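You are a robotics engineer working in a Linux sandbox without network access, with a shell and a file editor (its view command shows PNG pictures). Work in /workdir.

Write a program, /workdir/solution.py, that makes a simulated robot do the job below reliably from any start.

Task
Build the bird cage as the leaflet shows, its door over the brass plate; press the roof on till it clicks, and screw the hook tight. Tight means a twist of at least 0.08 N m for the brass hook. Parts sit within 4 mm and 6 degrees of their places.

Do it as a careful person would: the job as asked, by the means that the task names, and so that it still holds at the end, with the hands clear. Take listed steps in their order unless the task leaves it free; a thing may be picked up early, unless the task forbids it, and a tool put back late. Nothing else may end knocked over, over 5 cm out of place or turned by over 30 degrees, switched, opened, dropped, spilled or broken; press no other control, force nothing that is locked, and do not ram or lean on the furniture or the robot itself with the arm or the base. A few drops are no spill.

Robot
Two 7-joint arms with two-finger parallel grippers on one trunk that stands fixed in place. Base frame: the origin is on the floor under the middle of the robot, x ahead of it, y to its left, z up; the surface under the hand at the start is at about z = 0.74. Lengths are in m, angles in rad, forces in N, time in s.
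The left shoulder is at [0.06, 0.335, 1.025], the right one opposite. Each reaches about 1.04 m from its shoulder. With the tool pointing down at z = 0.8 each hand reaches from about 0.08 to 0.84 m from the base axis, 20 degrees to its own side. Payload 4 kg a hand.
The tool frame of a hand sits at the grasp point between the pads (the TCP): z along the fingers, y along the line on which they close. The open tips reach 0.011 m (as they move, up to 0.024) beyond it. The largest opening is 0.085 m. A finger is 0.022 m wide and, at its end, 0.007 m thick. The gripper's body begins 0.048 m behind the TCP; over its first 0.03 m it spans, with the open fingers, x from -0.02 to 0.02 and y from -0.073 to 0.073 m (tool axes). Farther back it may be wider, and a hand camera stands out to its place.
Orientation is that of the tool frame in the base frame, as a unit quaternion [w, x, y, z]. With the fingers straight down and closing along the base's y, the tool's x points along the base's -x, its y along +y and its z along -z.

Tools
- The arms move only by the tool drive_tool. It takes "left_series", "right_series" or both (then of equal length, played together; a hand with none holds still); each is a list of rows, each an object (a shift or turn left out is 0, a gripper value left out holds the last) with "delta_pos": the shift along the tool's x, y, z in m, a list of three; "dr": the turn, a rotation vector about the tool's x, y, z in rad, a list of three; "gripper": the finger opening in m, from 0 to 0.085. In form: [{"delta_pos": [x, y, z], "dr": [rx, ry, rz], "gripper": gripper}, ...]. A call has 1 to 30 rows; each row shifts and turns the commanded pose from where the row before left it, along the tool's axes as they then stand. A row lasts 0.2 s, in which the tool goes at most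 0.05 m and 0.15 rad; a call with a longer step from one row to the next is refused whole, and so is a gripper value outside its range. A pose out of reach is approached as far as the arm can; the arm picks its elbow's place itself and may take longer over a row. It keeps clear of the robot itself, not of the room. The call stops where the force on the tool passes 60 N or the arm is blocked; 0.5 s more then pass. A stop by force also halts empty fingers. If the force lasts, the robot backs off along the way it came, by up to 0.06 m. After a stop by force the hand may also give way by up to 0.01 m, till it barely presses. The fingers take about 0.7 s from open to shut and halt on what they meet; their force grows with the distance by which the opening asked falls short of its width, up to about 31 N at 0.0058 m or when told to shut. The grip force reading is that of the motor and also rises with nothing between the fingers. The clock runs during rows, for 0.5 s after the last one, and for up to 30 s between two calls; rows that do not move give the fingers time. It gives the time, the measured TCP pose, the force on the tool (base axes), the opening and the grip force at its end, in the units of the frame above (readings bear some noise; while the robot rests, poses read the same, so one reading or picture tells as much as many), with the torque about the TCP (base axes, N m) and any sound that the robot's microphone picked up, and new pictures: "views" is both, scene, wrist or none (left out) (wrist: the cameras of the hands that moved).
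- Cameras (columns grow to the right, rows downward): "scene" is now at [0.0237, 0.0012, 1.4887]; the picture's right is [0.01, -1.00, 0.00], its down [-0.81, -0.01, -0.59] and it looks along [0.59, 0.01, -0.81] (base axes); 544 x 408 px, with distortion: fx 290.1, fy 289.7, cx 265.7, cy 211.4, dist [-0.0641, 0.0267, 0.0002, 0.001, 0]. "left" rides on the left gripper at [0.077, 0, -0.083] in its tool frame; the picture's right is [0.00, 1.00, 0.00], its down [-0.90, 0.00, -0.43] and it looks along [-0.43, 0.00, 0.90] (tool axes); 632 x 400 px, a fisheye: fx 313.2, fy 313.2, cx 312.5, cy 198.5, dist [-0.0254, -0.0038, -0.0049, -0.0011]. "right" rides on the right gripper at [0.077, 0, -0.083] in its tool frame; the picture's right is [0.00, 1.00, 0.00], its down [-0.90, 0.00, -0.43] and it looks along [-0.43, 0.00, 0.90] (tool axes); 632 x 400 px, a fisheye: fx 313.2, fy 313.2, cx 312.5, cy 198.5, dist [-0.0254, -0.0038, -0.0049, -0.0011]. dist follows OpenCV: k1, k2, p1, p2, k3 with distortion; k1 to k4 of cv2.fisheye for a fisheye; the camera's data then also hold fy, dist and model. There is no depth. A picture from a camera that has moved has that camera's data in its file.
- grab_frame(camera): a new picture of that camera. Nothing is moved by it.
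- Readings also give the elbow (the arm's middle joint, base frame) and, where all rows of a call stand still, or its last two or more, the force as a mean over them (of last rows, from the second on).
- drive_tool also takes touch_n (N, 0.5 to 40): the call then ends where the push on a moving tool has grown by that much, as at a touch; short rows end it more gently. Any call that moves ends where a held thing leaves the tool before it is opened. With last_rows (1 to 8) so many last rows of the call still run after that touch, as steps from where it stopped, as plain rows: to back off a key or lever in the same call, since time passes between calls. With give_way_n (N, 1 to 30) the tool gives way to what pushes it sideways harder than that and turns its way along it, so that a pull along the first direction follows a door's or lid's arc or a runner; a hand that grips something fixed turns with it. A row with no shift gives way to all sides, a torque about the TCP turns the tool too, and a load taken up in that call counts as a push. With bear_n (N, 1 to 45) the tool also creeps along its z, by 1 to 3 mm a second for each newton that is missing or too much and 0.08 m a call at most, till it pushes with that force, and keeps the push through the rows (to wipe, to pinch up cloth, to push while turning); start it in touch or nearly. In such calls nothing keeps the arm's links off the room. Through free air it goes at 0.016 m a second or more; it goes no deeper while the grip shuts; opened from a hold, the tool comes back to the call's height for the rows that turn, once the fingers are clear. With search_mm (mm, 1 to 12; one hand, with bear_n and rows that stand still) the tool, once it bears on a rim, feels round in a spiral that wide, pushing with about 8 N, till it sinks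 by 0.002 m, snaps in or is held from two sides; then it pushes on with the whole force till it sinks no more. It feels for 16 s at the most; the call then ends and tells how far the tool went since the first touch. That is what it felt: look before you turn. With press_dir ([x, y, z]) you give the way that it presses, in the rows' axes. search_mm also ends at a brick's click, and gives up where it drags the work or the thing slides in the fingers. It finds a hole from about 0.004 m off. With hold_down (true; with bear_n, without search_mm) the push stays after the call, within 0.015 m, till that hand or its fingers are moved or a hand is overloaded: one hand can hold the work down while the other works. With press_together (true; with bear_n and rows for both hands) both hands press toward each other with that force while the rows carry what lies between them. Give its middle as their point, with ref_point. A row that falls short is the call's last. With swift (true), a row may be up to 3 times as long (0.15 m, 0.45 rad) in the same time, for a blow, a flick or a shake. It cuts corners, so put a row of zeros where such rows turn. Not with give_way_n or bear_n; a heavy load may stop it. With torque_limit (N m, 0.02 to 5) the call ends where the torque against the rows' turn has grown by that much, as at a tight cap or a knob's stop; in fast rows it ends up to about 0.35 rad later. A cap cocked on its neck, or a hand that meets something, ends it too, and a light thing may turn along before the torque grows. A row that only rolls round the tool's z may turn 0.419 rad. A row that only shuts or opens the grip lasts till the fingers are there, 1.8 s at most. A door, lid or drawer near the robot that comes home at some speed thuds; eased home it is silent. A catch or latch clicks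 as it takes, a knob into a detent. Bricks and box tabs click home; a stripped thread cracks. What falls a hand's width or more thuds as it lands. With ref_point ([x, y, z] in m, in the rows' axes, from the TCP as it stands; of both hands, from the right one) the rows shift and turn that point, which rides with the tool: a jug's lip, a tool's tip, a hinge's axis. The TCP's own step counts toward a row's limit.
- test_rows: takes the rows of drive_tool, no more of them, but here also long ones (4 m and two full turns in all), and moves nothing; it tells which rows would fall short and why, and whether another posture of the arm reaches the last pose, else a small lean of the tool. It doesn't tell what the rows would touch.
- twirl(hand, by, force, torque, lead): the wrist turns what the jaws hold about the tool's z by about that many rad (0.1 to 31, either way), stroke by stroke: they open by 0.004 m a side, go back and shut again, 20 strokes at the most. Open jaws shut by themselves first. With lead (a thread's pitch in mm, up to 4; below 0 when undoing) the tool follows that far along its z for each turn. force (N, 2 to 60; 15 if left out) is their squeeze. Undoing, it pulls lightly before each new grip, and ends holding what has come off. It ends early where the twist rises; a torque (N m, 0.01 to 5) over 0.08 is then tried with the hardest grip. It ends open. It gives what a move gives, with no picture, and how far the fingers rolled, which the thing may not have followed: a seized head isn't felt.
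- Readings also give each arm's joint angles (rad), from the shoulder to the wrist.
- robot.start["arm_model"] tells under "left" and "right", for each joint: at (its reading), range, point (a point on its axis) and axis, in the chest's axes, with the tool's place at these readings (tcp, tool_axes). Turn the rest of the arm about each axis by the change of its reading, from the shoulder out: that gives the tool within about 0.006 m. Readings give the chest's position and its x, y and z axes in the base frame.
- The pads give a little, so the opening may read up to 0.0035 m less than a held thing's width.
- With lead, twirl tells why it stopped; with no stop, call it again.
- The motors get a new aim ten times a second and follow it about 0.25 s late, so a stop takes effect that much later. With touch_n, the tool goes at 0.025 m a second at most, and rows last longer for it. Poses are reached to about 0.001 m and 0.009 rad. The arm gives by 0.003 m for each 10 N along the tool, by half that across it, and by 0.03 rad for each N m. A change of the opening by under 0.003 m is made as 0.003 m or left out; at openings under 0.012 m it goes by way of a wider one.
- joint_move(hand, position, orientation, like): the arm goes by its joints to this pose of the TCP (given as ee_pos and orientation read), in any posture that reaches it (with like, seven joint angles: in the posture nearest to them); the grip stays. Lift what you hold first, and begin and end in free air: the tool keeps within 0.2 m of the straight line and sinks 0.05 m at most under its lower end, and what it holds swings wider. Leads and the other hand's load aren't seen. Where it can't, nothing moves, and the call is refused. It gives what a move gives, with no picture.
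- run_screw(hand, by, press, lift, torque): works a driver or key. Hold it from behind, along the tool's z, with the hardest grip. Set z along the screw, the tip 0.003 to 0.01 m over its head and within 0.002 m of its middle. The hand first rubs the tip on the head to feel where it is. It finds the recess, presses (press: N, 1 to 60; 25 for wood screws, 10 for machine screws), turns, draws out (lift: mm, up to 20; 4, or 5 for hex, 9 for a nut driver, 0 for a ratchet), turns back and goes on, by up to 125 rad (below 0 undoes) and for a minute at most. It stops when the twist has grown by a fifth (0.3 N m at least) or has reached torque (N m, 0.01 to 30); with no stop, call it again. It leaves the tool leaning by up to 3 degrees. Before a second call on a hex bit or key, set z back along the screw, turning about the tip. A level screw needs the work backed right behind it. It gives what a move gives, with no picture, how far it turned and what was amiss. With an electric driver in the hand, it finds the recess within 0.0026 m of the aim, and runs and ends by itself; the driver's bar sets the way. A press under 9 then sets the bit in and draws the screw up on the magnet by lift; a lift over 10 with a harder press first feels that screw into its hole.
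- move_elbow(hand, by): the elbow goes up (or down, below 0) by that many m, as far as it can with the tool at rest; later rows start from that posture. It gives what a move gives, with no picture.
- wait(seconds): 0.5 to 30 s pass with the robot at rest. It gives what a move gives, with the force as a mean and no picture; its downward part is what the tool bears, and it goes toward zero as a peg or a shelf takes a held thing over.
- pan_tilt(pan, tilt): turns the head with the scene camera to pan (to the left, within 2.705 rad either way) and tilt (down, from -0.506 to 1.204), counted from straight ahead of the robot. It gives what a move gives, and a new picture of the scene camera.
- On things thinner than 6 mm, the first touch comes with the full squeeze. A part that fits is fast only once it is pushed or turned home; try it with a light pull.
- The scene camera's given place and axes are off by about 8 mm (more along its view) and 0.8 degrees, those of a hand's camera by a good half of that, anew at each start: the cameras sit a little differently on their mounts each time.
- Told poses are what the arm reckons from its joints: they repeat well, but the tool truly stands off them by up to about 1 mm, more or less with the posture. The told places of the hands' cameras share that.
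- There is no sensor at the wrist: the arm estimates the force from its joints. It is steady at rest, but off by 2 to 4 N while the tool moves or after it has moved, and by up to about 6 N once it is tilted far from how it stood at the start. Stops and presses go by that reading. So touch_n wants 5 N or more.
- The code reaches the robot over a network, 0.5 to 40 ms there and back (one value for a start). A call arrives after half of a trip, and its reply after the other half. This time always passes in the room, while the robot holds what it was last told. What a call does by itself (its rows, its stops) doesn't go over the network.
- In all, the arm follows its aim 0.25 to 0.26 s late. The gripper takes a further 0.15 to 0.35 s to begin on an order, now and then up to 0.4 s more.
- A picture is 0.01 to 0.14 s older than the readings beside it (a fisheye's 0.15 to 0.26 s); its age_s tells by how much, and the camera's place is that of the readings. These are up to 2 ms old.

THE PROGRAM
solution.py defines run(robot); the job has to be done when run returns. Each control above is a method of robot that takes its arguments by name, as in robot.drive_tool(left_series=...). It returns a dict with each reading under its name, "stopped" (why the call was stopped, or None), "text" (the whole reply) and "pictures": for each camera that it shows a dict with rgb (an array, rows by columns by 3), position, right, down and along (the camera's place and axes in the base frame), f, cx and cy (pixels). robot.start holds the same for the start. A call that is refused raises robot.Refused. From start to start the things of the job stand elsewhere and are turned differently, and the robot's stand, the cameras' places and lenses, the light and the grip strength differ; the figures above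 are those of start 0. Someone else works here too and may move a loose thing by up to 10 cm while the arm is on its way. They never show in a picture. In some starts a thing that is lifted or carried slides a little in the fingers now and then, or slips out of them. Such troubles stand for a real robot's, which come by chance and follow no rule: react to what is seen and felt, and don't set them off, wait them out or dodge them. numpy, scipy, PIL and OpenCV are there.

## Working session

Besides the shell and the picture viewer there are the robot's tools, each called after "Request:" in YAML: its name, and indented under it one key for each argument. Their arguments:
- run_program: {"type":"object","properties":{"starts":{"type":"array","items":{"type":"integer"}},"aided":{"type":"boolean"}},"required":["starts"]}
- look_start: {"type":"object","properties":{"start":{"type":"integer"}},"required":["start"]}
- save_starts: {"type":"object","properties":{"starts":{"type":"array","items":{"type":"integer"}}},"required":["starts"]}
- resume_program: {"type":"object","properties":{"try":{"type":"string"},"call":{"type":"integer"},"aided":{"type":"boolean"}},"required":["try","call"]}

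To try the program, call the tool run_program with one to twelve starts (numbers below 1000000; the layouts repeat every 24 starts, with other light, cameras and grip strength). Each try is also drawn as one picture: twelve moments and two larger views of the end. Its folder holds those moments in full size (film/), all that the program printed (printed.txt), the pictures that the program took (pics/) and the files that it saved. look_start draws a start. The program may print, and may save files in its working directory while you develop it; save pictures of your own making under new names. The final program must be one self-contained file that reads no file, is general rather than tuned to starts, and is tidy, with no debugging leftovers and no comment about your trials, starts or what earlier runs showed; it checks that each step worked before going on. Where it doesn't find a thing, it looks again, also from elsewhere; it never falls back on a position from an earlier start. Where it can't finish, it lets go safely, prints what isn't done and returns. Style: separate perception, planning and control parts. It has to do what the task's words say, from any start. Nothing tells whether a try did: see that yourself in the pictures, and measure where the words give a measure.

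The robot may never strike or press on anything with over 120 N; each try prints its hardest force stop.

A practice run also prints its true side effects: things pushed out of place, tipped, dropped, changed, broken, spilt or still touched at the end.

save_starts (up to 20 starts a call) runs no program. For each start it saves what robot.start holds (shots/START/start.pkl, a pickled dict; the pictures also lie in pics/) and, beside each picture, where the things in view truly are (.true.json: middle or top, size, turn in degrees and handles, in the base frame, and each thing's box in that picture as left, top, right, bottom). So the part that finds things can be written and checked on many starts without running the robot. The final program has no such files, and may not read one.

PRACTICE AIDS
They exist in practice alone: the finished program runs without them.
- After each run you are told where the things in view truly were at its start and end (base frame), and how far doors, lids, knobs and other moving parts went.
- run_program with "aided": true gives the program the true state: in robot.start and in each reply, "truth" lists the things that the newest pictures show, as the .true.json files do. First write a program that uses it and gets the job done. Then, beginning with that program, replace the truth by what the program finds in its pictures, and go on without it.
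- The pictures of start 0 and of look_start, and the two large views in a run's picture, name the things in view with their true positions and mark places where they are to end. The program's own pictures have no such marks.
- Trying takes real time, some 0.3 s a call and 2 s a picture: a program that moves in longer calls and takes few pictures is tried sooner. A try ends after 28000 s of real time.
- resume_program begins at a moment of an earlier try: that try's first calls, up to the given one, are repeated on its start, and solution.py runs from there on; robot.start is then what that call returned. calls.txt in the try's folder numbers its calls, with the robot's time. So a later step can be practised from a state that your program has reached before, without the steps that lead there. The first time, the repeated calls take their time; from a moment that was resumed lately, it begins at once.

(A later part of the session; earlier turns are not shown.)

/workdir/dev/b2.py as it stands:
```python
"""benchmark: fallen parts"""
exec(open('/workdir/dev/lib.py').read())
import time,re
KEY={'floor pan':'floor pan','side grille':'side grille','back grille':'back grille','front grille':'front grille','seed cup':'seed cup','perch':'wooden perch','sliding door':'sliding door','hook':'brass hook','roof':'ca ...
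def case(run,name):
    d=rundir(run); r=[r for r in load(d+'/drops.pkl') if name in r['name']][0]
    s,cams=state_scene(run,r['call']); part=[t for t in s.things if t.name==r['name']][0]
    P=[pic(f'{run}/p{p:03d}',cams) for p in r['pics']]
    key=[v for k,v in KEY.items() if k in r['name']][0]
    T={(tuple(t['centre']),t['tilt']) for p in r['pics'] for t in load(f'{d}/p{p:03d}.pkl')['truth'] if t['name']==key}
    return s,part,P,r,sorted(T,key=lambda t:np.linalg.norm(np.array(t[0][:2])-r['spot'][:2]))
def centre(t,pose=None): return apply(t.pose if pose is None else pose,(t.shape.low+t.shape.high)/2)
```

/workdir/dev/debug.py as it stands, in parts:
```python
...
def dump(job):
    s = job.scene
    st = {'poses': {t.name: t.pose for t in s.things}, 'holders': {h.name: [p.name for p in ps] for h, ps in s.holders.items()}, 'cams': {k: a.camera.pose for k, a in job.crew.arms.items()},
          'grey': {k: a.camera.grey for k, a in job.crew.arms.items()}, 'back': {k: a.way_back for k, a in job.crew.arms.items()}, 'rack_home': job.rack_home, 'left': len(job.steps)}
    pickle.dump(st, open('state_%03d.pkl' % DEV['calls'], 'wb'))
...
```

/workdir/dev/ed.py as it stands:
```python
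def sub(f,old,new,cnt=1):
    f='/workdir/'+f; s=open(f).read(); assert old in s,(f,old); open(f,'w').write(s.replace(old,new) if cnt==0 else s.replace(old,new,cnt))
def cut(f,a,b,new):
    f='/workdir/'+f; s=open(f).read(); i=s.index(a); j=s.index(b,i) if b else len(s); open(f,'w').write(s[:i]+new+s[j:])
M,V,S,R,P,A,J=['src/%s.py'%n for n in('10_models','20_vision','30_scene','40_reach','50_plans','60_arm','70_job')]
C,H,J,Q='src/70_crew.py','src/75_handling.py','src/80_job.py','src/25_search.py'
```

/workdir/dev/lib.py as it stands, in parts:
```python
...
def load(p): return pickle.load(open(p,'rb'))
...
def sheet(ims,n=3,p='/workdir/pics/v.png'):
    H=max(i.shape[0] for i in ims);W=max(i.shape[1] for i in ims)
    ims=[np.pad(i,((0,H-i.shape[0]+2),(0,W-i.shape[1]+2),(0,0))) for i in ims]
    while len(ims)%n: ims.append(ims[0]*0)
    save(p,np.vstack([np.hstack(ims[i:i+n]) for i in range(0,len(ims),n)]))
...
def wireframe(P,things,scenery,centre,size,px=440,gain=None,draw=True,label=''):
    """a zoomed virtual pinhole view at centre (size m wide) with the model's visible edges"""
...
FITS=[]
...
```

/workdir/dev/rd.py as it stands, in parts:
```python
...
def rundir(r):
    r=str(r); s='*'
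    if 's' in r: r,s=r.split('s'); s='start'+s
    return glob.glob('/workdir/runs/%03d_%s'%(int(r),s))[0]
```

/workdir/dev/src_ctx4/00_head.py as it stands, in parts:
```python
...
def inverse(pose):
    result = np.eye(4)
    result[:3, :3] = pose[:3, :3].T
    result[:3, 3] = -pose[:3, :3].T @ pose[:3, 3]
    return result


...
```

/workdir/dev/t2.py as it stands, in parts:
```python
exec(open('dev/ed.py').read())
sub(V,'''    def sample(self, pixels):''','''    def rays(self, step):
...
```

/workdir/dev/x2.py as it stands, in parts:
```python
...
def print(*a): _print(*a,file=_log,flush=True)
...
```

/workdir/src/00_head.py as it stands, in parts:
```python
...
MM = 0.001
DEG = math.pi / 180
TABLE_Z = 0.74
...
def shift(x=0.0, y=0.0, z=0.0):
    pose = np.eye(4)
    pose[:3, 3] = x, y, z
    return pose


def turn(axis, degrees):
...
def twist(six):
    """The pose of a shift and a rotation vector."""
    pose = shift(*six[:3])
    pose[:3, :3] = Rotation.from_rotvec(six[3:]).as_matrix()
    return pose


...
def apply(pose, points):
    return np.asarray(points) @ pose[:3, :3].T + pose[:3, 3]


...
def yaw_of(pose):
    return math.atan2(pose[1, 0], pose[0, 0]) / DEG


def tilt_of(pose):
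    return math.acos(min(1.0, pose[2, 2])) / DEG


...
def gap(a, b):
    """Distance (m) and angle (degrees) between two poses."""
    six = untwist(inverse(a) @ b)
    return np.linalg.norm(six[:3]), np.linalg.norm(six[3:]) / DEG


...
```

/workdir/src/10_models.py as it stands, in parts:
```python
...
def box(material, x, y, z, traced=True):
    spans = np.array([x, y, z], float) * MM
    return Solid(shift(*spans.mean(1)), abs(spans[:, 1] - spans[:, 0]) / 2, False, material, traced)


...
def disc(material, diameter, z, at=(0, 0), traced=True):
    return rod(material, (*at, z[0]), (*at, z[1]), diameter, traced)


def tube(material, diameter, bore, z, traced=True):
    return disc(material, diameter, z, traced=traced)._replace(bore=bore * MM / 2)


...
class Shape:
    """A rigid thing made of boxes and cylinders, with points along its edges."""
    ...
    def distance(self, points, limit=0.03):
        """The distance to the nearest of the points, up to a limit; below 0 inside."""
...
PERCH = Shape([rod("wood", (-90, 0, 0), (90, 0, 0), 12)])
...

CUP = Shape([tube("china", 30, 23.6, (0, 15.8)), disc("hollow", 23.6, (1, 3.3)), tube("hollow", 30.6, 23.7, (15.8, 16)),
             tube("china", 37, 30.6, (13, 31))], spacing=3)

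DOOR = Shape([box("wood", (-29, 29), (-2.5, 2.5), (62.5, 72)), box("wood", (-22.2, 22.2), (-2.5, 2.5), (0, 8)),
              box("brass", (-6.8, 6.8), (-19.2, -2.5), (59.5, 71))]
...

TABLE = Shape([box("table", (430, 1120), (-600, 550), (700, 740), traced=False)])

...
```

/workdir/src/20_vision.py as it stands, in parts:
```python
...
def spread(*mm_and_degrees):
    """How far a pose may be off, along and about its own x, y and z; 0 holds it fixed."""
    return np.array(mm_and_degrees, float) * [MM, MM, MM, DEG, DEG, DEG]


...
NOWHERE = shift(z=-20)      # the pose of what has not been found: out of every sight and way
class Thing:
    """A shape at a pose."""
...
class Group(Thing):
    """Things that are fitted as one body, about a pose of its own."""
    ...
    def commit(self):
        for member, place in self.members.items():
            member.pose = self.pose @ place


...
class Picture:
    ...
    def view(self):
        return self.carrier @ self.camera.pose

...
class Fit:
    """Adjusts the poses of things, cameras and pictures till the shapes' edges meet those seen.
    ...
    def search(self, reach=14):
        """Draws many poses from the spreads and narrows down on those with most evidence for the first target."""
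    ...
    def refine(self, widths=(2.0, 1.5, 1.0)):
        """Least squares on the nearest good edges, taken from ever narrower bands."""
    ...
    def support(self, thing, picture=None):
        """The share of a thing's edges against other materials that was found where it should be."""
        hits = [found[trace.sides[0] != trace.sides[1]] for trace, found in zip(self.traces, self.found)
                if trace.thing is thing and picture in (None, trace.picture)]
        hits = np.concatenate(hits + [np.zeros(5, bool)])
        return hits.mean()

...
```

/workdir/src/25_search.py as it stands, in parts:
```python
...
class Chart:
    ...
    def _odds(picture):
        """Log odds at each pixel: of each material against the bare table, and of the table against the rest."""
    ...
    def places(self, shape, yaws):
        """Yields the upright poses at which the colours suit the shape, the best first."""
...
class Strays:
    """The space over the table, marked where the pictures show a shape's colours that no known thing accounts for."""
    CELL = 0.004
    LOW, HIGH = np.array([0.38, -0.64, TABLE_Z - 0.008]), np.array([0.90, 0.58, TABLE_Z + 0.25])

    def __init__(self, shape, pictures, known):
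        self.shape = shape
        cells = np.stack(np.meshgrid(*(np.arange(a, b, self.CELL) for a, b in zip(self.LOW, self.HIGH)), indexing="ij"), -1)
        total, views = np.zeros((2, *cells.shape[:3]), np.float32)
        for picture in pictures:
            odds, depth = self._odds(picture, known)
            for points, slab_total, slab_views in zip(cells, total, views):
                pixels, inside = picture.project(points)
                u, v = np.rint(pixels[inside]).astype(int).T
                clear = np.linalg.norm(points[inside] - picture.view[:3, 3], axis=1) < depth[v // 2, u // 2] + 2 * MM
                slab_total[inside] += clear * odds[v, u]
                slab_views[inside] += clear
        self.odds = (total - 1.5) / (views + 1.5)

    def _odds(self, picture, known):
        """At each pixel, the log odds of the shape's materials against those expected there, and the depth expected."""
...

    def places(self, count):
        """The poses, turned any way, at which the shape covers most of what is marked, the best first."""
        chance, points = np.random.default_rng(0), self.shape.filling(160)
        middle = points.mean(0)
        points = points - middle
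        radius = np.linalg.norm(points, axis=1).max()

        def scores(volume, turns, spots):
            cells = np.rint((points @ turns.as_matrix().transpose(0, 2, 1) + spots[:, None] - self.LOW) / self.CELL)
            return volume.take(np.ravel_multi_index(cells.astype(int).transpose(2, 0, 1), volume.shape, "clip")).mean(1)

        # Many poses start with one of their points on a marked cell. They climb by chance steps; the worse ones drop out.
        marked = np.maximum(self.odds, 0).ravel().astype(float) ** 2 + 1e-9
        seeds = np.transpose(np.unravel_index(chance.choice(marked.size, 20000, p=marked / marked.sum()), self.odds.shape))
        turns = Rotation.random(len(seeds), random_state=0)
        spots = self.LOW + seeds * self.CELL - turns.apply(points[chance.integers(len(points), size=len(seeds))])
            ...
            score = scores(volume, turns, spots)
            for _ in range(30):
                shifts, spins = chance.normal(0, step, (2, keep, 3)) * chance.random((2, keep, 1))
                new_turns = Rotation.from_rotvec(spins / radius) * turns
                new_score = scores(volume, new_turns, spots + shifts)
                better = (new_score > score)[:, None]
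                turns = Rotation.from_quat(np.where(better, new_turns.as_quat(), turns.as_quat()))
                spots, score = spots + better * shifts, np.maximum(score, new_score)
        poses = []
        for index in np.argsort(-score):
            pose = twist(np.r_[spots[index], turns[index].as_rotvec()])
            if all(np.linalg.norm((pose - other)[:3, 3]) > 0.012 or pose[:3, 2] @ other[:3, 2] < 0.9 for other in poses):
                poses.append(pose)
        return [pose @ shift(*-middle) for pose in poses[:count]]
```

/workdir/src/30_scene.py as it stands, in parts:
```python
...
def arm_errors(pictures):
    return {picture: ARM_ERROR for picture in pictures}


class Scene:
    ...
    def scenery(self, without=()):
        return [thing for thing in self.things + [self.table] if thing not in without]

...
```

```bash
cd /workdir/dev; cat > t1.py <<'E'
exec(open('/workdir/dev/b2.py').read())
ims=[]
for run,name in (('34s2','second seed cup'),('34s0','first seed cup')):
    s,part,P,r,T=case(run,name); part.pose=NOWHERE
    S=Strays.__new__(Strays); S.shape=CUP
    for p in (P[0],P[-3],P[-1]):
        o,_=S._odds(p,s.scenery([part])); im=np.clip(p.data['rgb']*1.0,0,255).astype(np.uint8)
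        c=cv2.applyColorMap(np.clip(128+o*60,0,255).astype(np.uint8),cv2.COLORMAP_JET)[:,:,::-1]
        ims+=[cv2.resize(i,None,fx=.62,fy=.62,interpolation=cv2.INTER_AREA) for i in (im,c)]
sheet(ims,4)
E
OMP_NUM_THREADS=1 python3 t1.py
```

```text
(no output)
```

View /workdir/pics/v.png

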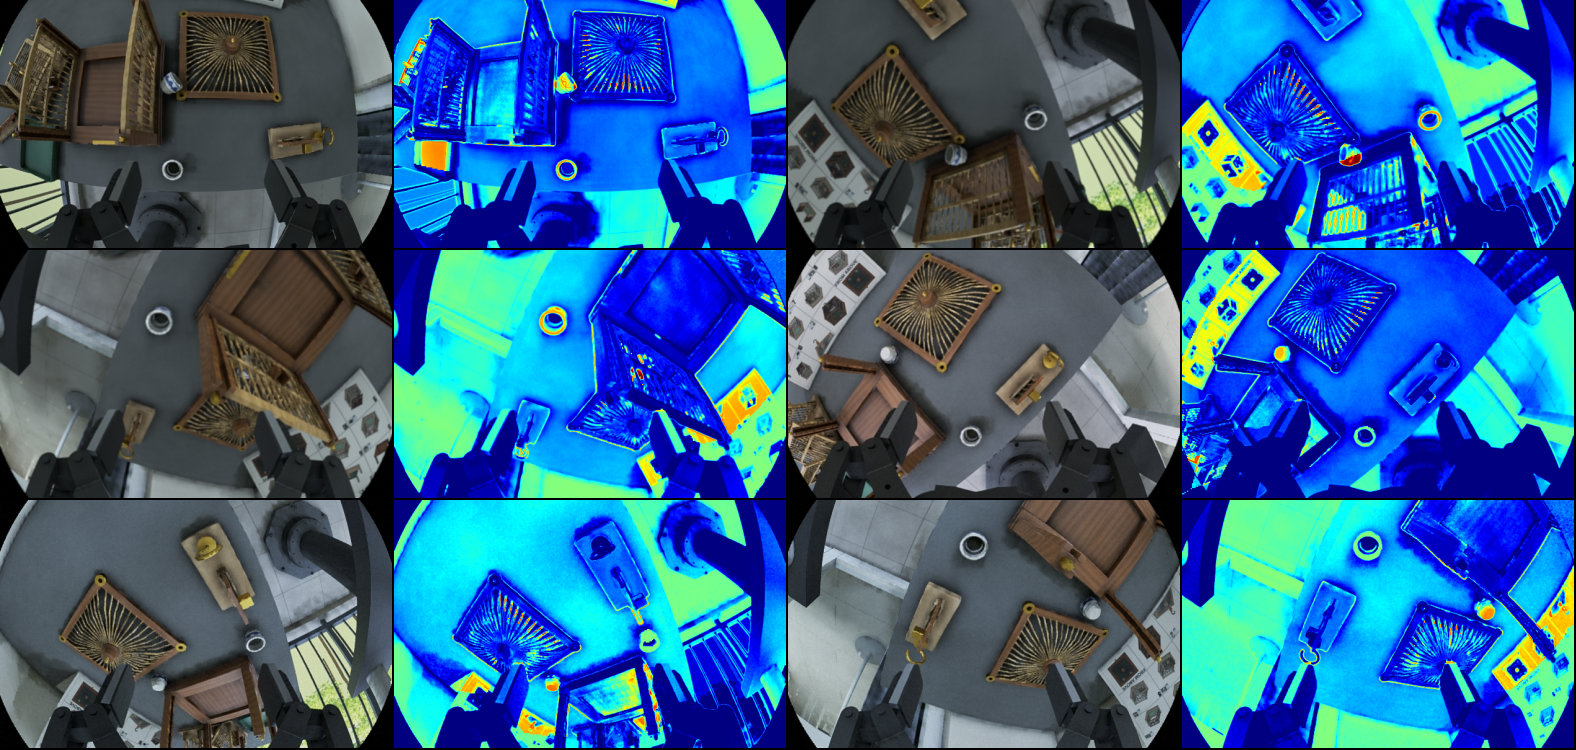

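```bash
cd /workdir; python3 - <<'E'
exec(open('dev/ed.py').read())
sub(Q,"np.array([0.90, 0.58, TABLE_Z + 0.25])","np.array([0.87, 0.58, TABLE_Z + 0.25])")
E
cat > dev/b3.py <<'E'
exec(open('/workdir/dev/b2.py').read())
FLIPS=[np.eye(4),turn('x',180),turn('y',180),turn('z',180)]
def tally(fit,g):
    hits=np.concatenate([f[t.sides[0]!=t.sides[1]] for t,f in zip(fit.traces,fit.found) if t.thing is g]+[np.zeros(5,bool)])
    return (hits-0.35).sum()/len(fit.pictures)
def sunk(th,scenery):
    pts=apply(th.pose,th.shape.cloud)
    return -min(o.shape.distance(apply(inverse(o.pose),pts),0.0) for o in scenery)
def find_fallen(s,part,pictures,verbose=False):
    scenery=s.scenery([part]); mid=shift(*(part.shape.low+part.shape.high)/2)
    t0=time.time(); cands=Strays(part.shape,pictures,scenery).places(10); t1=time.time()
    res=[]
    for i,pose in enumerate(cands):
        for j,flip in enumerate(FLIPS):
            pivot=pose@mid@flip; th=Thing(part.name,part.shape,pivot@inverse(mid)); g=Group([th],pivot)
            near=sorted(pictures,key=lambda p:np.linalg.norm((p.view-pivot)[:3,3]))[:4]
            ang=min(12,0.005/np.linalg.norm(mid[:3,3]-part.shape.low)/DEG*1.0+1)
            fit=Fit(near,[g],scenery,{g:spread(4,4,4,ang,ang,ang),**arm_errors(near)}).search().refine(); g.commit()
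            res.append((tally(fit,g),i,j,th,g,pivot))
    t2=time.time()
    res.sort(key=lambda r:-r[0]); out=[]
    for sup,i,j,th,g,pv in res[:8]:
        fit=Fit(pictures,[g],scenery,{g:spread(2,2,2,3,3,3),**arm_errors(pictures)}).search(10).refine(); g.commit()
        out.append((tally(fit,g),fit.support(g),i,j,th.pose,sunk(th,scenery)))
    out.sort(key=lambda r:-r[0])
    return out,(t1-t0,t2-t1,time.time()-t2)
if __name__=='__main__':
  for run in sys.argv[1].split(','):
    known={}
    for r in load(rundir(run)+'/drops.pkl'):
        if re.search('pan',r['name']): known[r['name']]=r['origin']; continue
        if re.search('roof',r['name']): continue
        s,part,P,r,T=case(run,r['name']); part.pose=NOWHERE
        for t in s.things:
            if t.name in known: t.pose=known[t.name]
        out,tm=find_fallen(s,part,P); FITS.clear()
        print(run,r['name'],len(P),'truth',T[:2],'t %.0f %.0f %.0f'%tm)
        shown=[]
        for sc,sup,i,j,pose,dp in out:
            if len(shown)<3 and all(gap(pose,o)[0]>.004 or (gap(pose,o)[1]>8 and part.shape not in (CUP,PERCH)) for o in shown):
                shown.append(pose); print('     %.1f %.2f c%d f%d'%(sc,sup,i,j),centre(part,pose).round(3).tolist(),'tilt %.0f yaw %.0f sunk %.1f'%(tilt_of(pose),yaw_of(pose),dp/MM),flush=True)
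        if out[0][1]>.5: known[r['name']]=out[0][4]
    pickle.dump(known,open(f'/workdir/dev/fallen_{run}.pkl','wb'))
E
cd dev; (OMP_NUM_THREADS=1 timeout 575 python3 b3.py 34s0,34s1,34s3,34s5 > /tmp/a.txt 2>&1 & OMP_NUM_THREADS=1 timeout 575 python3 b3.py 34s2,34s6,34s7,34s8 > /tmp/b.txt 2>&1; wait); cat /tmp/a.txt /tmp/b.txt
```

```text
34s0 first side grille 8 truth [((0.73, 0.204, 0.816), 35), ((0.777, 0.218, 0.832), 2)] t 8 20 8
     48.4 0.82 c1 f1 [0.729, 0.204, 0.815] tilt 34 yaw -92 sunk 2.6
     47.8 0.80 c1 f2 [0.718, 0.204, 0.823] tilt 35 yaw 88 sunk 1.5
     35.5 0.70 c1 f0 [0.718, 0.204, 0.823] tilt 145 yaw -92 sunk 2.3
34s0 first seed cup 8 truth [] t 8 6 3
     -0.9 0.29 c5 f0 [0.884, -0.066, 0.81] tilt 52 yaw -92 sunk -0.0
     -1.4 0.27 c7 f0 [0.889, -0.071, 0.812] tilt 90 yaw -179 sunk -0.0
     -2.0 0.25 c8 f1 [0.881, -0.073, 0.803] tilt 132 yaw -101 sunk -0.0
34s0 second seed cup 8 truth [] t 8 9 3
     21.5 0.80 c1 f3 [0.507, -0.182, 0.762] tilt 89 yaw -108 sunk -0.0
     12.8 0.62 c9 f2 [0.509, -0.185, 0.758] tilt 96 yaw -43 sunk 1.6
     11.8 0.62 c1 f2 [0.509, -0.183, 0.762] tilt 102 yaw -109 sunk -0.0
34s0 perch 7 truth [] t 7 4 1
     41.4 0.85 c4 f1 [0.511, 0.379, 0.77] tilt 139 yaw -86 sunk -0.0
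34s0 sliding door 8 truth [] t 8 6 3
     46.4 0.76 c0 f3 [0.569, -0.455, 0.744] tilt 73 yaw 170 sunk 1.1
     34.6 0.69 c0 f1 [0.571, -0.456, 0.742] tilt 107 yaw -10 sunk 18.3
     33.9 0.68 c0 f0 [0.57, -0.461, 0.758] tilt 73 yaw -10 sunk 2.6
34s0 hook 7 truth [] t 7 1 2
     24.1 0.69 c0 f0 [0.571, -0.339, 0.747] tilt 101 yaw 116 sunk 1.8
     21.9 0.65 c0 f3 [0.571, -0.339, 0.747] tilt 101 yaw -65 sunk 1.9
     7.1 0.47 c1 f3 [0.569, -0.336, 0.751] tilt 96 yaw -41 sunk 5.6
34s1 second side grille 8 truth [((0.779, 0.217, 0.832), 0), ((0.616, -0.109, 0.844), 0)] t 9 20 7
     38.6 0.73 c0 f1 [0.778, 0.217, 0.831] tilt 0 yaw -142 sunk 0.8
     34.5 0.68 c0 f2 [0.769, 0.228, 0.83] tilt 0 yaw 38 sunk 2.2
     32.2 0.65 c0 f3 [0.778, 0.217, 0.831] tilt 180 yaw 38 sunk 1.7
34s1 first seed cup 8 truth [((0.573, -0.213, 0.755), 0), ((0.598, -0.161, 0.755), 0)] t 8 5 3
     0.8 0.39 c3 f2 [0.876, -0.14, 0.786] tilt 150 yaw -103 sunk -0.0
     0.8 0.37 c9 f3 [0.876, -0.138, 0.786] tilt 138 yaw 109 sunk -0.0
     0.7 0.38 c3 f3 [0.874, -0.14, 0.785] tilt 19 yaw -100 sunk -0.0
34s1 second seed cup 8 truth [((0.598, -0.161, 0.755), 0), ((0.654, -0.16, 0.755), 0)] t 8 6 3
     -0.1 0.35 c7 f1 [0.877, -0.108, 0.799] tilt 66 yaw -105 sunk -0.0
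     -0.2 0.34 c0 f0 [0.884, -0.11, 0.791] tilt 111 yaw -34 sunk -0.0
     -1.9 0.25 c3 f0 [0.875, -0.107, 0.796] tilt 114 yaw -22 sunk -0.0
34s1 perch 7 truth [((0.574, 0.388, 0.772), 16)] t 7 4 1
     38.1 0.79 c1 f3 [0.574, 0.388, 0.771] tilt 77 yaw -115 sunk -0.0
34s1 sliding door 7 truth [((0.547, -0.388, 0.794), 2)] t 7 10 3
     26.0 0.85 c4 f0 [0.548, -0.388, 0.791] tilt 2 yaw -107 sunk 2.1
     14.8 0.65 c4 f1 [0.563, -0.392, 0.791] tilt 179 yaw -107 sunk 2.3
     14.1 0.61 c8 f0 [0.547, -0.387, 0.791] tilt 179 yaw 73 sunk 2.3
34s3 front grille 8 truth [((0.689, 0.223, 0.832), 1)] t 8 25 9
     54.7 0.78 c2 f2 [0.689, 0.223, 0.831] tilt 1 yaw -83 sunk 1.3
     43.4 0.75 c2 f1 [0.699, 0.224, 0.831] tilt 1 yaw 97 sunk 1.0
     28.6 0.56 c0 f1 [0.698, 0.225, 0.831] tilt 179 yaw -83 sunk 1.6
34s3 first seed cup 8 truth [((0.569, -0.185, 0.759), 90), ((0.466, -0.14, 0.755), 0)] t 8 6 3
     7.7 0.52 c0 f3 [0.569, -0.181, 0.763] tilt 147 yaw 2 sunk 0.0
     3.8 0.44 c0 f2 [0.569, -0.183, 0.76] tilt 38 yaw -4 sunk 1.8
     0.1 0.36 c8 f2 [0.884, -0.031, 0.805] tilt 62 yaw -20 sunk -0.0
34s3 second seed cup 8 truth [((0.47, -0.138, 0.755), 0), ((0.569, -0.185, 0.759), 90)] t 7 5 2
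     1.4 0.42 c6 f3 [0.895, -0.009, 0.793] tilt 93 yaw 152 sunk -0.0
     1.1 0.44 c3 f0 [0.887, -0.037, 0.813] tilt 63 yaw -5 sunk -0.0
     0.0 0.35 c5 f2 [0.869, -0.051, 0.795] tilt 149 yaw -114 sunk -0.0
34s3 perch 7 truth [((0.505, 0.38, 0.772), 105)] t 6 4 1
     28.3 0.66 c3 f1 [0.505, 0.381, 0.769] tilt 98 yaw -74 sunk -0.0
34s3 sliding door 7 truth [((0.488, -0.336, 0.794), 2)] t 6 7 2
     24.1 0.77 c1 f2 [0.488, -0.336, 0.792] tilt 2 yaw -97 sunk 1.1
     14.7 0.59 c1 f0 [0.488, -0.336, 0.792] tilt 178 yaw 83 sunk 1.1
     9.0 0.49 c2 f2 [0.487, -0.335, 0.799] tilt 175 yaw 84 sunk 1.1
34s5 second side grille 8 truth [((0.812, 0.278, 0.832), 4), ((0.615, -0.108, 0.844), 0)] t 6 13 6
     52.2 0.83 c6 f1 [0.813, 0.278, 0.831] tilt 3 yaw -136 sunk 1.7
     49.0 0.79 c6 f2 [0.804, 0.288, 0.832] tilt 3 yaw 44 sunk 1.9
     39.5 0.73 c6 f3 [0.813, 0.278, 0.83] tilt 176 yaw 44 sunk 1.3
34s5 first seed cup 8 truth [((0.53, -0.178, 0.755), 0), ((3.686, -5.005, -59.996), 77)] t 7 7 3
     3.5 0.51 c4 f2 [0.884, -0.095, 0.783] tilt 21 yaw -82 sunk -0.0
     3.3 0.51 c3 f1 [0.879, -0.096, 0.785] tilt 20 yaw 87 sunk -0.0
     1.1 0.41 c0 f0 [0.871, -0.092, 0.788] tilt 74 yaw 1 sunk -0.0
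34s5 second seed cup 8 truth [((0.535, -0.175, 0.755), 0), ((3.686, -5.005, -59.996), 77)] t 9 7 3
     2.9 0.54 c5 f2 [0.896, -0.118, 0.773] tilt 164 yaw 20 sunk 3.8
     2.4 0.47 c8 f1 [0.864, -0.126, 0.762] tilt 168 yaw -163 sunk -0.0
     1.3 0.42 c5 f3 [0.894, -0.123, 0.772] tilt 9 yaw 20 sunk 3.4
34s5 perch 7 truth [((0.636, 0.362, 0.746), 165)] t 8 5 1
     48.0 0.89 c4 f3 [0.638, 0.362, 0.744] tilt 125 yaw 82 sunk 0.4
34s5 sliding door 7 truth [((0.608, -0.412, 0.751), 90)] t 9 11 4
     42.2 0.80 c7 f0 [0.608, -0.412, 0.752] tilt 89 yaw 10 sunk -0.0
     31.9 0.68 c3 f0 [0.607, -0.411, 0.736] tilt 91 yaw 11 sunk 16.1
     31.7 0.74 c3 f2 [0.608, -0.412, 0.734] tilt 88 yaw -169 sunk 15.8
34s5 hook 7 truth [((0.224, -0.529, 0.009), 101)] t 9 4 1
     1.9 0.41 c1 f2 [0.88, -0.248, 0.784] tilt 148 yaw 15 sunk -0.0
     1.8 0.40 c4 f3 [0.879, -0.254, 0.785] tilt 4 yaw 5 sunk -0.0
     1.7 0.39 c0 f0 [0.871, -0.277, 0.761] tilt 96 yaw -7 sunk -0.0
34s2 back grille 8 truth [((0.69, 0.247, 0.813), 90)] t 8 25 10
     63.8 0.72 c0 f0 [0.691, 0.247, 0.812] tilt 90 yaw -116 sunk 1.7
     59.2 0.75 c1 f2 [0.69, 0.247, 0.772] tilt 90 yaw 64 sunk 7.7
     49.8 0.67 c3 f2 [0.691, 0.247, 0.771] tilt 90 yaw -116 sunk 8.1
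34s2 first seed cup 8 truth [((0.464, -0.151, 0.755), 0), ((0.542, -0.197, 0.755), 0)] t 8 5 3
     1.0 0.40 c9 f2 [0.878, -0.12, 0.789] tilt 144 yaw 107 sunk -0.0
     0.1 0.36 c3 f0 [0.869, -0.12, 0.796] tilt 92 yaw -17 sunk -0.0
     0.1 0.36 c3 f3 [0.875, -0.122, 0.794] tilt 93 yaw 159 sunk -0.0
34s2 second seed cup 8 truth [((0.464, -0.151, 0.755), 0), ((0.622, -0.146, 0.765), 74)] t 9 4 3
     2.3 0.45 c2 f3 [0.873, -0.2, 0.803] tilt 142 yaw 122 sunk -0.0
     1.4 0.41 c2 f2 [0.874, -0.196, 0.804] tilt 38 yaw 117 sunk -0.0
     -0.7 0.32 c4 f0 [0.872, -0.199, 0.804] tilt 95 yaw 155 sunk -0.0
34s2 perch 7 truth [((0.559, 0.388, 0.764), 84)] t 7 4 1
     43.9 0.83 c1 f0 [0.559, 0.388, 0.763] tilt 112 yaw -43 sunk 1.7
34s2 sliding door 7 truth [((0.503, -0.384, 0.794), 2)] t 7 8 3
     23.5 0.72 c6 f0 [0.504, -0.384, 0.792] tilt 3 yaw -84 sunk 1.1
     17.2 0.64 c6 f2 [0.504, -0.383, 0.792] tilt 177 yaw 96 sunk 1.4
     3.4 0.42 c0 f1 [0.89, -0.361, 0.76] tilt 74 yaw 86 sunk 0.9
34s6 back grille 8 truth [((0.83, 0.162, 0.832), 0)] t 8 25 10
     59.6 0.72 c7 f0 [0.832, 0.162, 0.831] tilt 0 yaw -139 sunk 1.3
     41.3 0.60 c6 f2 [0.805, 0.193, 0.831] tilt 0 yaw 41 sunk 1.4
     29.4 0.54 c7 f2 [0.831, 0.162, 0.831] tilt 180 yaw 41 sunk 1.3
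34s6 first seed cup 8 truth [((0.654, -0.169, 0.758), 68), ((0.46, -0.158, 0.755), 0)] t 8 8 3
     0.2 0.36 c6 f0 [0.885, -0.094, 0.803] tilt 69 yaw 122 sunk -0.0
     -0.8 0.32 c4 f1 [0.88, -0.104, 0.807] tilt 135 yaw 160 sunk -0.0
     -1.3 0.30 c4 f3 [0.878, -0.101, 0.806] tilt 39 yaw -14 sunk -0.0
34s6 second seed cup 8 truth [((0.429, -0.112, 0.755), 180), ((0.654, -0.169, 0.758), 68)] t 8 6 3
     6.5 0.65 c6 f1 [0.871, 0.056, 0.777] tilt 18 yaw 119 sunk -0.0
     5.9 0.60 c6 f0 [0.87, 0.054, 0.778] tilt 161 yaw 130 sunk -0.0
     4.4 0.56 c2 f3 [0.878, 0.054, 0.771] tilt 76 yaw -167 sunk -0.0
34s6 perch 7 truth [((0.538, 0.371, 0.772), 65)] t 7 4 1
     33.1 0.72 c1 f0 [0.54, 0.372, 0.77] tilt 65 yaw -108 sunk -0.0
34s6 sliding door 7 truth [((0.682, -0.504, 0.744), 74)] t 7 8 3
     35.2 0.68 c1 f1 [0.683, -0.503, 0.744] tilt 74 yaw 109 sunk 1.2
     34.4 0.68 c0 f2 [0.684, -0.504, 0.742] tilt 106 yaw -71 sunk 18.3
     32.0 0.65 c1 f0 [0.68, -0.506, 0.758] tilt 107 yaw 110 sunk 3.0
34s6 hook 7 truth [((0.541, -0.455, 0.79), 0)] t 7 1 1
     18.6 0.77 c0 f0 [0.542, -0.455, 0.79] tilt 1 yaw -1 sunk -0.0
     16.7 0.74 c0 f3 [0.542, -0.455, 0.789] tilt 1 yaw 179 sunk -0.0
     1.7 0.41 c1 f0 [0.532, -0.449, 0.789] tilt 24 yaw 107 sunk 2.8
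34s7 front grille 8 truth [((0.644, 0.387, 0.758), 85)] t 8 21 8
     80.7 0.76 c2 f1 [0.644, 0.388, 0.758] tilt 85 yaw -135 sunk 0.3
     58.0 0.62 c1 f0 [0.646, 0.389, 0.768] tilt 85 yaw 45 sunk -0.0
     36.0 0.53 c2 f3 [0.645, 0.388, 0.757] tilt 96 yaw 46 sunk 1.1
34s7 first seed cup 8 truth [((0.617, -0.272, 0.763), 151), ((0.571, -0.176, 0.755), 0)] t 8 15 5
     4.6 0.46 c0 f3 [0.618, -0.27, 0.762] tilt 156 yaw -163 sunk 2.1
     3.9 0.43 c9 f3 [0.622, -0.267, 0.765] tilt 125 yaw 174 sunk 3.2
     3.1 0.43 c5 f1 [0.619, -0.272, 0.759] tilt 148 yaw -40 sunk 4.6
34s7 sliding door 8 truth [((0.461, -0.257, 0.794), 2)] t 7 6 2
     30.3 0.82 c0 f0 [0.461, -0.256, 0.794] tilt 2 yaw -96 sunk -0.0
     18.3 0.61 c0 f2 [0.461, -0.256, 0.793] tilt 179 yaw 85 sunk 1.4
     4.1 0.41 c0 f3 [0.474, -0.258, 0.798] tilt 3 yaw 85 sunk 1.5
34s8 first side grille 8 truth [((0.724, 0.25, 0.832), 0), ((0.779, 0.247, 0.832), 0)] t 7 13 7
     1.4 0.37 c0 f0 [0.718, 0.247, 0.831] tilt 175 yaw -100 sunk 4.4
     -0.8 0.34 c0 f2 [0.72, 0.244, 0.829] tilt 5 yaw 82 sunk 2.6
     -1.2 0.34 c1 f0 [0.722, 0.244, 0.831] tilt 8 yaw 80 sunk 2.5
34s8 first seed cup 8 truth [((0.56, -0.169, 0.755), 0), ((0.477, -0.247, 0.755), 0)] t 7 5 3
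     1.3 0.43 c6 f2 [0.878, -0.036, 0.802] tilt 21 yaw -93 sunk -0.0
     -0.4 0.34 c4 f3 [0.884, -0.041, 0.797] tilt 22 yaw 19 sunk -0.0
     -1.2 0.29 c9 f1 [0.877, -0.032, 0.803] tilt 84 yaw 93 sunk -0.0
34s8 second seed cup 8 truth [((0.478, -0.247, 0.755), 0), ((0.56, -0.169, 0.755), 0)] t 7 7 3
     3.5 0.54 c0 f1 [0.875, -0.1, 0.794] tilt 165 yaw -89 sunk -0.0
     3.1 0.52 c9 f3 [0.899, -0.089, 0.785] tilt 20 yaw 51 sunk -0.0
     2.9 0.51 c6 f1 [0.886, -0.091, 0.792] tilt 24 yaw -44 sunk -0.0
34s8 perch 7 truth [((0.54, 0.364, 0.768), 18)] t 6 4 1
     48.9 0.88 c9 f1 [0.541, 0.364, 0.766] tilt 75 yaw -47 sunk -0.0
34s8 sliding door 7 truth [((0.677, -0.554, 0.751), 90)] t 8 10 3
     43.9 0.89 c6 f1 [0.677, -0.553, 0.751] tilt 89 yaw 20 sunk 0.1
     41.6 0.79 c6 f0 [0.676, -0.552, 0.736] tilt 91 yaw 21 sunk 16.0
     38.5 0.84 c6 f2 [0.677, -0.553, 0.735] tilt 89 yaw -160 sunk 15.7
34s8 hook 7 truth [((0.528, -0.439, 0.79), 0)] t 8 2 2
     16.0 0.82 c0 f0 [0.529, -0.44, 0.788] tilt 1 yaw -0 sunk 0.8
     13.2 0.78 c0 f3 [0.529, -0.44, 0.788] tilt 0 yaw -179 sunk 1.0
     1.0 0.38 c2 f0 [0.518, -0.432, 0.787] tilt 27 yaw 108 sunk 4.5
```

```bash
cd /workdir; python3 - <<'E'
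exec(open('dev/ed.py').read())
sub(M,'TABLE = Shape([box("table", (430, 1120), (-600, 550), (700, 740), traced=False)])','# The bare part of the table; the leaflet lies beyond it.\nTABLE = Shape([box("table", (410, 850), (-600, 550), (700, 740), traced=False)])')
cut(M,'CUP = Shape(','DOOR = Shape(','''CUP = Shape([tube("china", 30, 23.6, (0, 15.8)), tube("china", 37, 30.6, (13, 31)),
             disc("china", 23.7, (0, 1), traced=False), disc("hollow", 23.6, (1, 3.3)),
             tube("hollow", 30.6, 23.7, (15.8, 16))], spacing=3)

''')
cut(Q,"        poses = []\n        for index in np.argsort(-score):",None,'''        poses = []
        for index in np.argsort(-score):
            pose = twist(np.r_[spots[index], turns[index].as_rotvec()])
            if all(np.linalg.norm((pose - other)[:3, 3]) > 0.015 or (pose[:3, 2] @ other[:3, 2] < 0.9 and not compact)
                   for other in poses):
                poses.append(pose)
        return [pose @ tumble @ shift(*-middle) for pose in poses[:3 if compact else 8]
                for tumble in (self.ALL_WAYS if compact else self.FLIPS)]


''')
sub(Q,'''    def places(self, count):
        """The poses, turned any way, at which the shape covers most of what is marked, the best first."""''','''    def places(self):
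        """Poses at which the shape covers most of what is marked, with the turns that colours cannot tell apart."""''')
sub(Q,"        radius = np.linalg.norm(points, axis=1).max()\n","        radius = np.linalg.norm(points, axis=1).max()\n        compact = radius < 0.03 and self.shape is CUP\n")
sub(Q,'''    def __init__(self, shape, pictures, known):
        self.shape = shape
''','''    FLIPS = [np.eye(4)] + [turn(axis, 180) for axis in "xyz"]
    ALL_WAYS = [turn("z", 137.5 * i) @ turn("y", math.acos(z) / DEG) for i, z in enumerate(np.linspace(-0.98, 0.98, 50))]

    def __init__(self, shape, pictures, known):
        self.shape = shape
''')
sub(Q,"TABLE_Z + 0.25])\n\n","TABLE_Z + 0.25])\n")
sub(Q,"        compact = radius < 0.03 and self.shape is CUP\n","        compact = self.shape is CUP\n")
E
python3 - <<'E'
s=open('/workdir/dev/b3.py').read()
s=s.replace(".places(10)",".places()").replace("for j,flip in enumerate(FLIPS):","for j,flip in enumerate(FLIPS[:1]):")
s=s.replace("        s,part,P,r,T=case(run,r['name']); part.pose=NOWHERE","        if not re.search(sys.argv[2],r['name']):\n            if r['name'] in old: known[r['name']]=old[r['name']]\n            continue\n        s,part,P,r,T=case(run,r['name']); part.pose=NOWHERE")
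s=s.replace("    known={}\n","    known={}; old=load(f'/workdir/dev/fallen_{run}.pkl'); old={k:v for k,v in old.items() if not re.search(sys.argv[2],k)}\n").replace("pickle.dump(known,","pickle.dump({**old,**known},").replace("out[0][1]>.5","out[0][1]>.55")
open('/workdir/dev/b3.py','w').write(s)
E
cd dev; (OMP_NUM_THREADS=1 timeout 575 python3 b3.py 34s0,34s1,34s3,34s5 cup > /tmp/a.txt 2>&1 & OMP_NUM_THREADS=1 timeout 575 python3 b3.py 34s2,34s6,34s7,34s8 cup > /tmp/b.txt 2>&1; wait); cat /tmp/a.txt /tmp/b.txt
```

```text
34s0 first seed cup 8 truth [] t 8 9 3
     12.6 0.89 c45 f0 [0.716, -0.154, 0.753] tilt 172 yaw 142 sunk 5.4
     10.4 0.60 c32 f0 [0.714, -0.153, 0.755] tilt 91 yaw 106 sunk 4.1
     8.5 0.51 c5 f0 [0.716, -0.153, 0.751] tilt 26 yaw 71 sunk 9.0
34s0 second seed cup 8 truth [] t 7 9 3
     20.3 0.75 c28 f0 [0.506, -0.182, 0.762] tilt 85 yaw 99 sunk -0.0
     10.1 0.57 c11 f0 [0.508, -0.183, 0.764] tilt 99 yaw 110 sunk -0.0
     7.4 0.51 c44 f0 [0.504, -0.179, 0.767] tilt 121 yaw -52 sunk -0.0
34s1 first seed cup 8 truth [((0.573, -0.213, 0.755), 0), ((0.598, -0.161, 0.755), 0)] t 7 14 2
     5.0 0.54 c88 f0 [0.342, 0.087, 0.752] tilt 135 yaw -165 sunk -0.0
     2.8 0.45 c66 f0 [0.343, 0.095, 0.765] tilt 6 yaw -177 sunk -0.0
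     2.1 0.43 c52 f0 [0.339, 0.096, 0.76] tilt 86 yaw -104 sunk -0.0
34s1 second seed cup 8 truth [((0.598, -0.161, 0.755), 0), ((0.654, -0.16, 0.755), 0)] t 7 21 3
     -1.9 0.21 c127 f0 [0.528, 0.038, 0.79] tilt 150 yaw 167 sunk 0.8
     -3.1 0.23 c111 f0 [0.522, 0.034, 0.785] tilt 124 yaw 153 sunk 7.2
     -3.9 0.17 c134 f0 [0.524, 0.033, 0.786] tilt 98 yaw -175 sunk 2.3
34s3 first seed cup 8 truth [((0.569, -0.185, 0.759), 90), ((0.466, -0.14, 0.755), 0)] t 7 11 3
     14.7 0.71 c36 f0 [0.566, -0.185, 0.766] tilt 86 yaw 138 sunk -0.0
     6.9 0.54 c41 f0 [0.569, -0.184, 0.762] tilt 118 yaw 55 sunk 1.5
     5.1 0.47 c37 f0 [0.568, -0.181, 0.767] tilt 138 yaw -147 sunk -0.0
34s3 second seed cup 8 truth [((0.47, -0.138, 0.755), 0), ((0.569, -0.185, 0.759), 90)] t 8 10 3
     25.2 0.75 c47 f0 [0.467, -0.136, 0.759] tilt 0 yaw 174 sunk -0.0
     10.5 0.50 c39 f0 [0.469, -0.136, 0.76] tilt 25 yaw 148 sunk 0.5
     8.7 0.60 c4 f0 [0.468, -0.137, 0.765] tilt 159 yaw -178 sunk -0.0
34s5 first seed cup 8 truth [((0.53, -0.178, 0.755), 0), ((3.686, -5.005, -59.996), 77)] t 7 14 2
     0.7 0.40 c122 f0 [0.365, 0.031, 0.781] tilt 89 yaw 78 sunk -0.0
     0.3 0.37 c137 f0 [0.364, 0.031, 0.776] tilt 166 yaw 83 sunk -0.0
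     -0.2 0.34 c142 f0 [0.363, 0.03, 0.776] tilt 157 yaw 102 sunk -0.0
34s5 second seed cup 8 truth [((0.535, -0.175, 0.755), 0), ((3.686, -5.005, -59.996), 77)] t 7 26 3
     29.3 0.84 c95 f0 [0.533, -0.176, 0.757] tilt 1 yaw -151 sunk -0.0
     13.1 0.54 c92 f0 [0.534, -0.176, 0.759] tilt 22 yaw 159 sunk 0.4
     10.3 0.68 c54 f0 [0.533, -0.176, 0.764] tilt 159 yaw 157 sunk -0.0
34s2 first seed cup 8 truth [((0.464, -0.151, 0.755), 0), ((0.542, -0.197, 0.755), 0)] t 8 9 2
     -1.8 0.26 c92 f0 [0.433, 0.198, 0.751] tilt 118 yaw 15 sunk 12.8
     -1.8 0.00 c18 f0 [0.431, 0.184, 0.749] tilt 129 yaw -17 sunk 14.8
     -2.4 0.24 c78 f0 [0.429, 0.202, 0.759] tilt 46 yaw 5 sunk 2.8
34s2 second seed cup 8 truth [((0.464, -0.151, 0.755), 0), ((0.622, -0.146, 0.765), 74)] t 7 4 2
     -1.3 0.00 c39 f0 [0.438, 0.18, 0.751] tilt 128 yaw -44 sunk 12.6
     -2.2 0.04 c18 f0 [0.439, 0.178, 0.75] tilt 147 yaw -72 sunk 12.8
     -2.6 0.00 c31 f0 [0.44, 0.179, 0.751] tilt 127 yaw -52 sunk 12.8
34s6 first seed cup 8 truth [((0.654, -0.169, 0.758), 68), ((0.46, -0.158, 0.755), 0)] t 7 14 4
     22.7 0.78 c19 f0 [0.652, -0.17, 0.764] tilt 65 yaw -129 sunk -0.0
     9.7 0.58 c23 f0 [0.652, -0.172, 0.767] tilt 117 yaw -146 sunk -0.0
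     7.3 0.52 c34 f0 [0.652, -0.17, 0.768] tilt 97 yaw -164 sunk -0.0
34s6 second seed cup 8 truth [((0.429, -0.112, 0.755), 180), ((0.654, -0.169, 0.758), 68)] t 7 9 3
     8.8 0.50 c3 f0 [0.43, -0.111, 0.75] tilt 12 yaw 55 sunk 8.4
     7.8 0.62 c48 f0 [0.43, -0.111, 0.756] tilt 173 yaw 153 sunk 1.3
     6.5 0.52 c41 f0 [0.433, -0.111, 0.756] tilt 146 yaw 45 sunk 7.5
34s7 first seed cup 8 truth [((0.617, -0.272, 0.763), 151), ((0.571, -0.176, 0.755), 0)] t 8 18 6
     6.9 0.60 c8 f0 [0.619, -0.27, 0.761] tilt 155 yaw -16 sunk 1.8
     6.3 0.46 c46 f0 [0.622, -0.273, 0.758] tilt 34 yaw -10 sunk 3.8
     5.7 0.46 c35 f0 [0.622, -0.269, 0.756] tilt 31 yaw -61 sunk 4.7
34s8 first seed cup 8 truth [((0.56, -0.169, 0.755), 0), ((0.477, -0.247, 0.755), 0)] t 8 12 2
     0.5 0.59 c108 f0 [0.771, 0.365, 0.769] tilt 81 yaw 175 sunk 4.4
     0.4 0.47 c102 f0 [0.768, 0.37, 0.775] tilt 42 yaw -131 sunk -0.0
     0.4 0.56 c41 f0 [0.774, 0.379, 0.76] tilt 68 yaw -16 sunk -0.0
34s8 second seed cup 8 truth [((0.478, -0.247, 0.755), 0), ((0.56, -0.169, 0.755), 0)] t 7 22 3
     33.8 0.87 c142 f0 [0.476, -0.245, 0.758] tilt 1 yaw 127 sunk -0.0
     11.6 0.70 c109 f0 [0.478, -0.244, 0.762] tilt 158 yaw 100 sunk -0.0
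     10.4 0.53 c132 f0 [0.481, -0.244, 0.762] tilt 63 yaw 159 sunk -0.0
```

```bash
cd /workdir/dev; cat > t1.py <<'E'
exec(open('/workdir/dev/b2.py').read())
ims=[]
for run,name,pose in (('34s0','first seed cup',shift(.716,-.154,.771)@turn('x',180)),('34s6','second seed cup',shift(.4295,-.1115,.771)@turn('x',180)),('34s6','first seed cup',None)):
    s,part,P,r,T=case(run,name); part.pose=pose if pose is not None else load(f'fallen_{run}.pkl')[name]
    c=centre(part)
    near=sorted(P,key=lambda p:np.linalg.norm(p.view[:3,3]-c))[:5]
    ims+=[wireframe(p,[part],s.scenery(),c,.07,px=250,draw=(i%1==0)) for i,p in enumerate(near)]
sheet(ims,5)
ims=[]
for run,name in (('34s2','second seed cup'),('34s1','second seed cup'),('34s8','first seed cup')):
    s,part,P,r,T=case(run,name); part.pose=NOWHERE; old=load(f'fallen_{run}.pkl'); s.pan.pose=old['floor pan']
    for t in s.things:
        if t.name in old and 'grille' in t.name: t.pose=old[t.name]
    S=Strays(CUP,P,s.scenery([part])); o=gaussian_filter(np.maximum(S.odds,-1),1.5).max(2)
    ims.append(cv2.resize(cv2.applyColorMap(np.clip(128+o*120,0,255).astype(np.uint8),cv2.COLORMAP_JET)[::-1,::-1,::-1],None,fx=2,fy=2,interpolation=0))
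sheet(ims,2,'/workdir/pics/w.png')
E
OMP_NUM_THREADS=1 python3 t1.py
```

```text
(no output)
```

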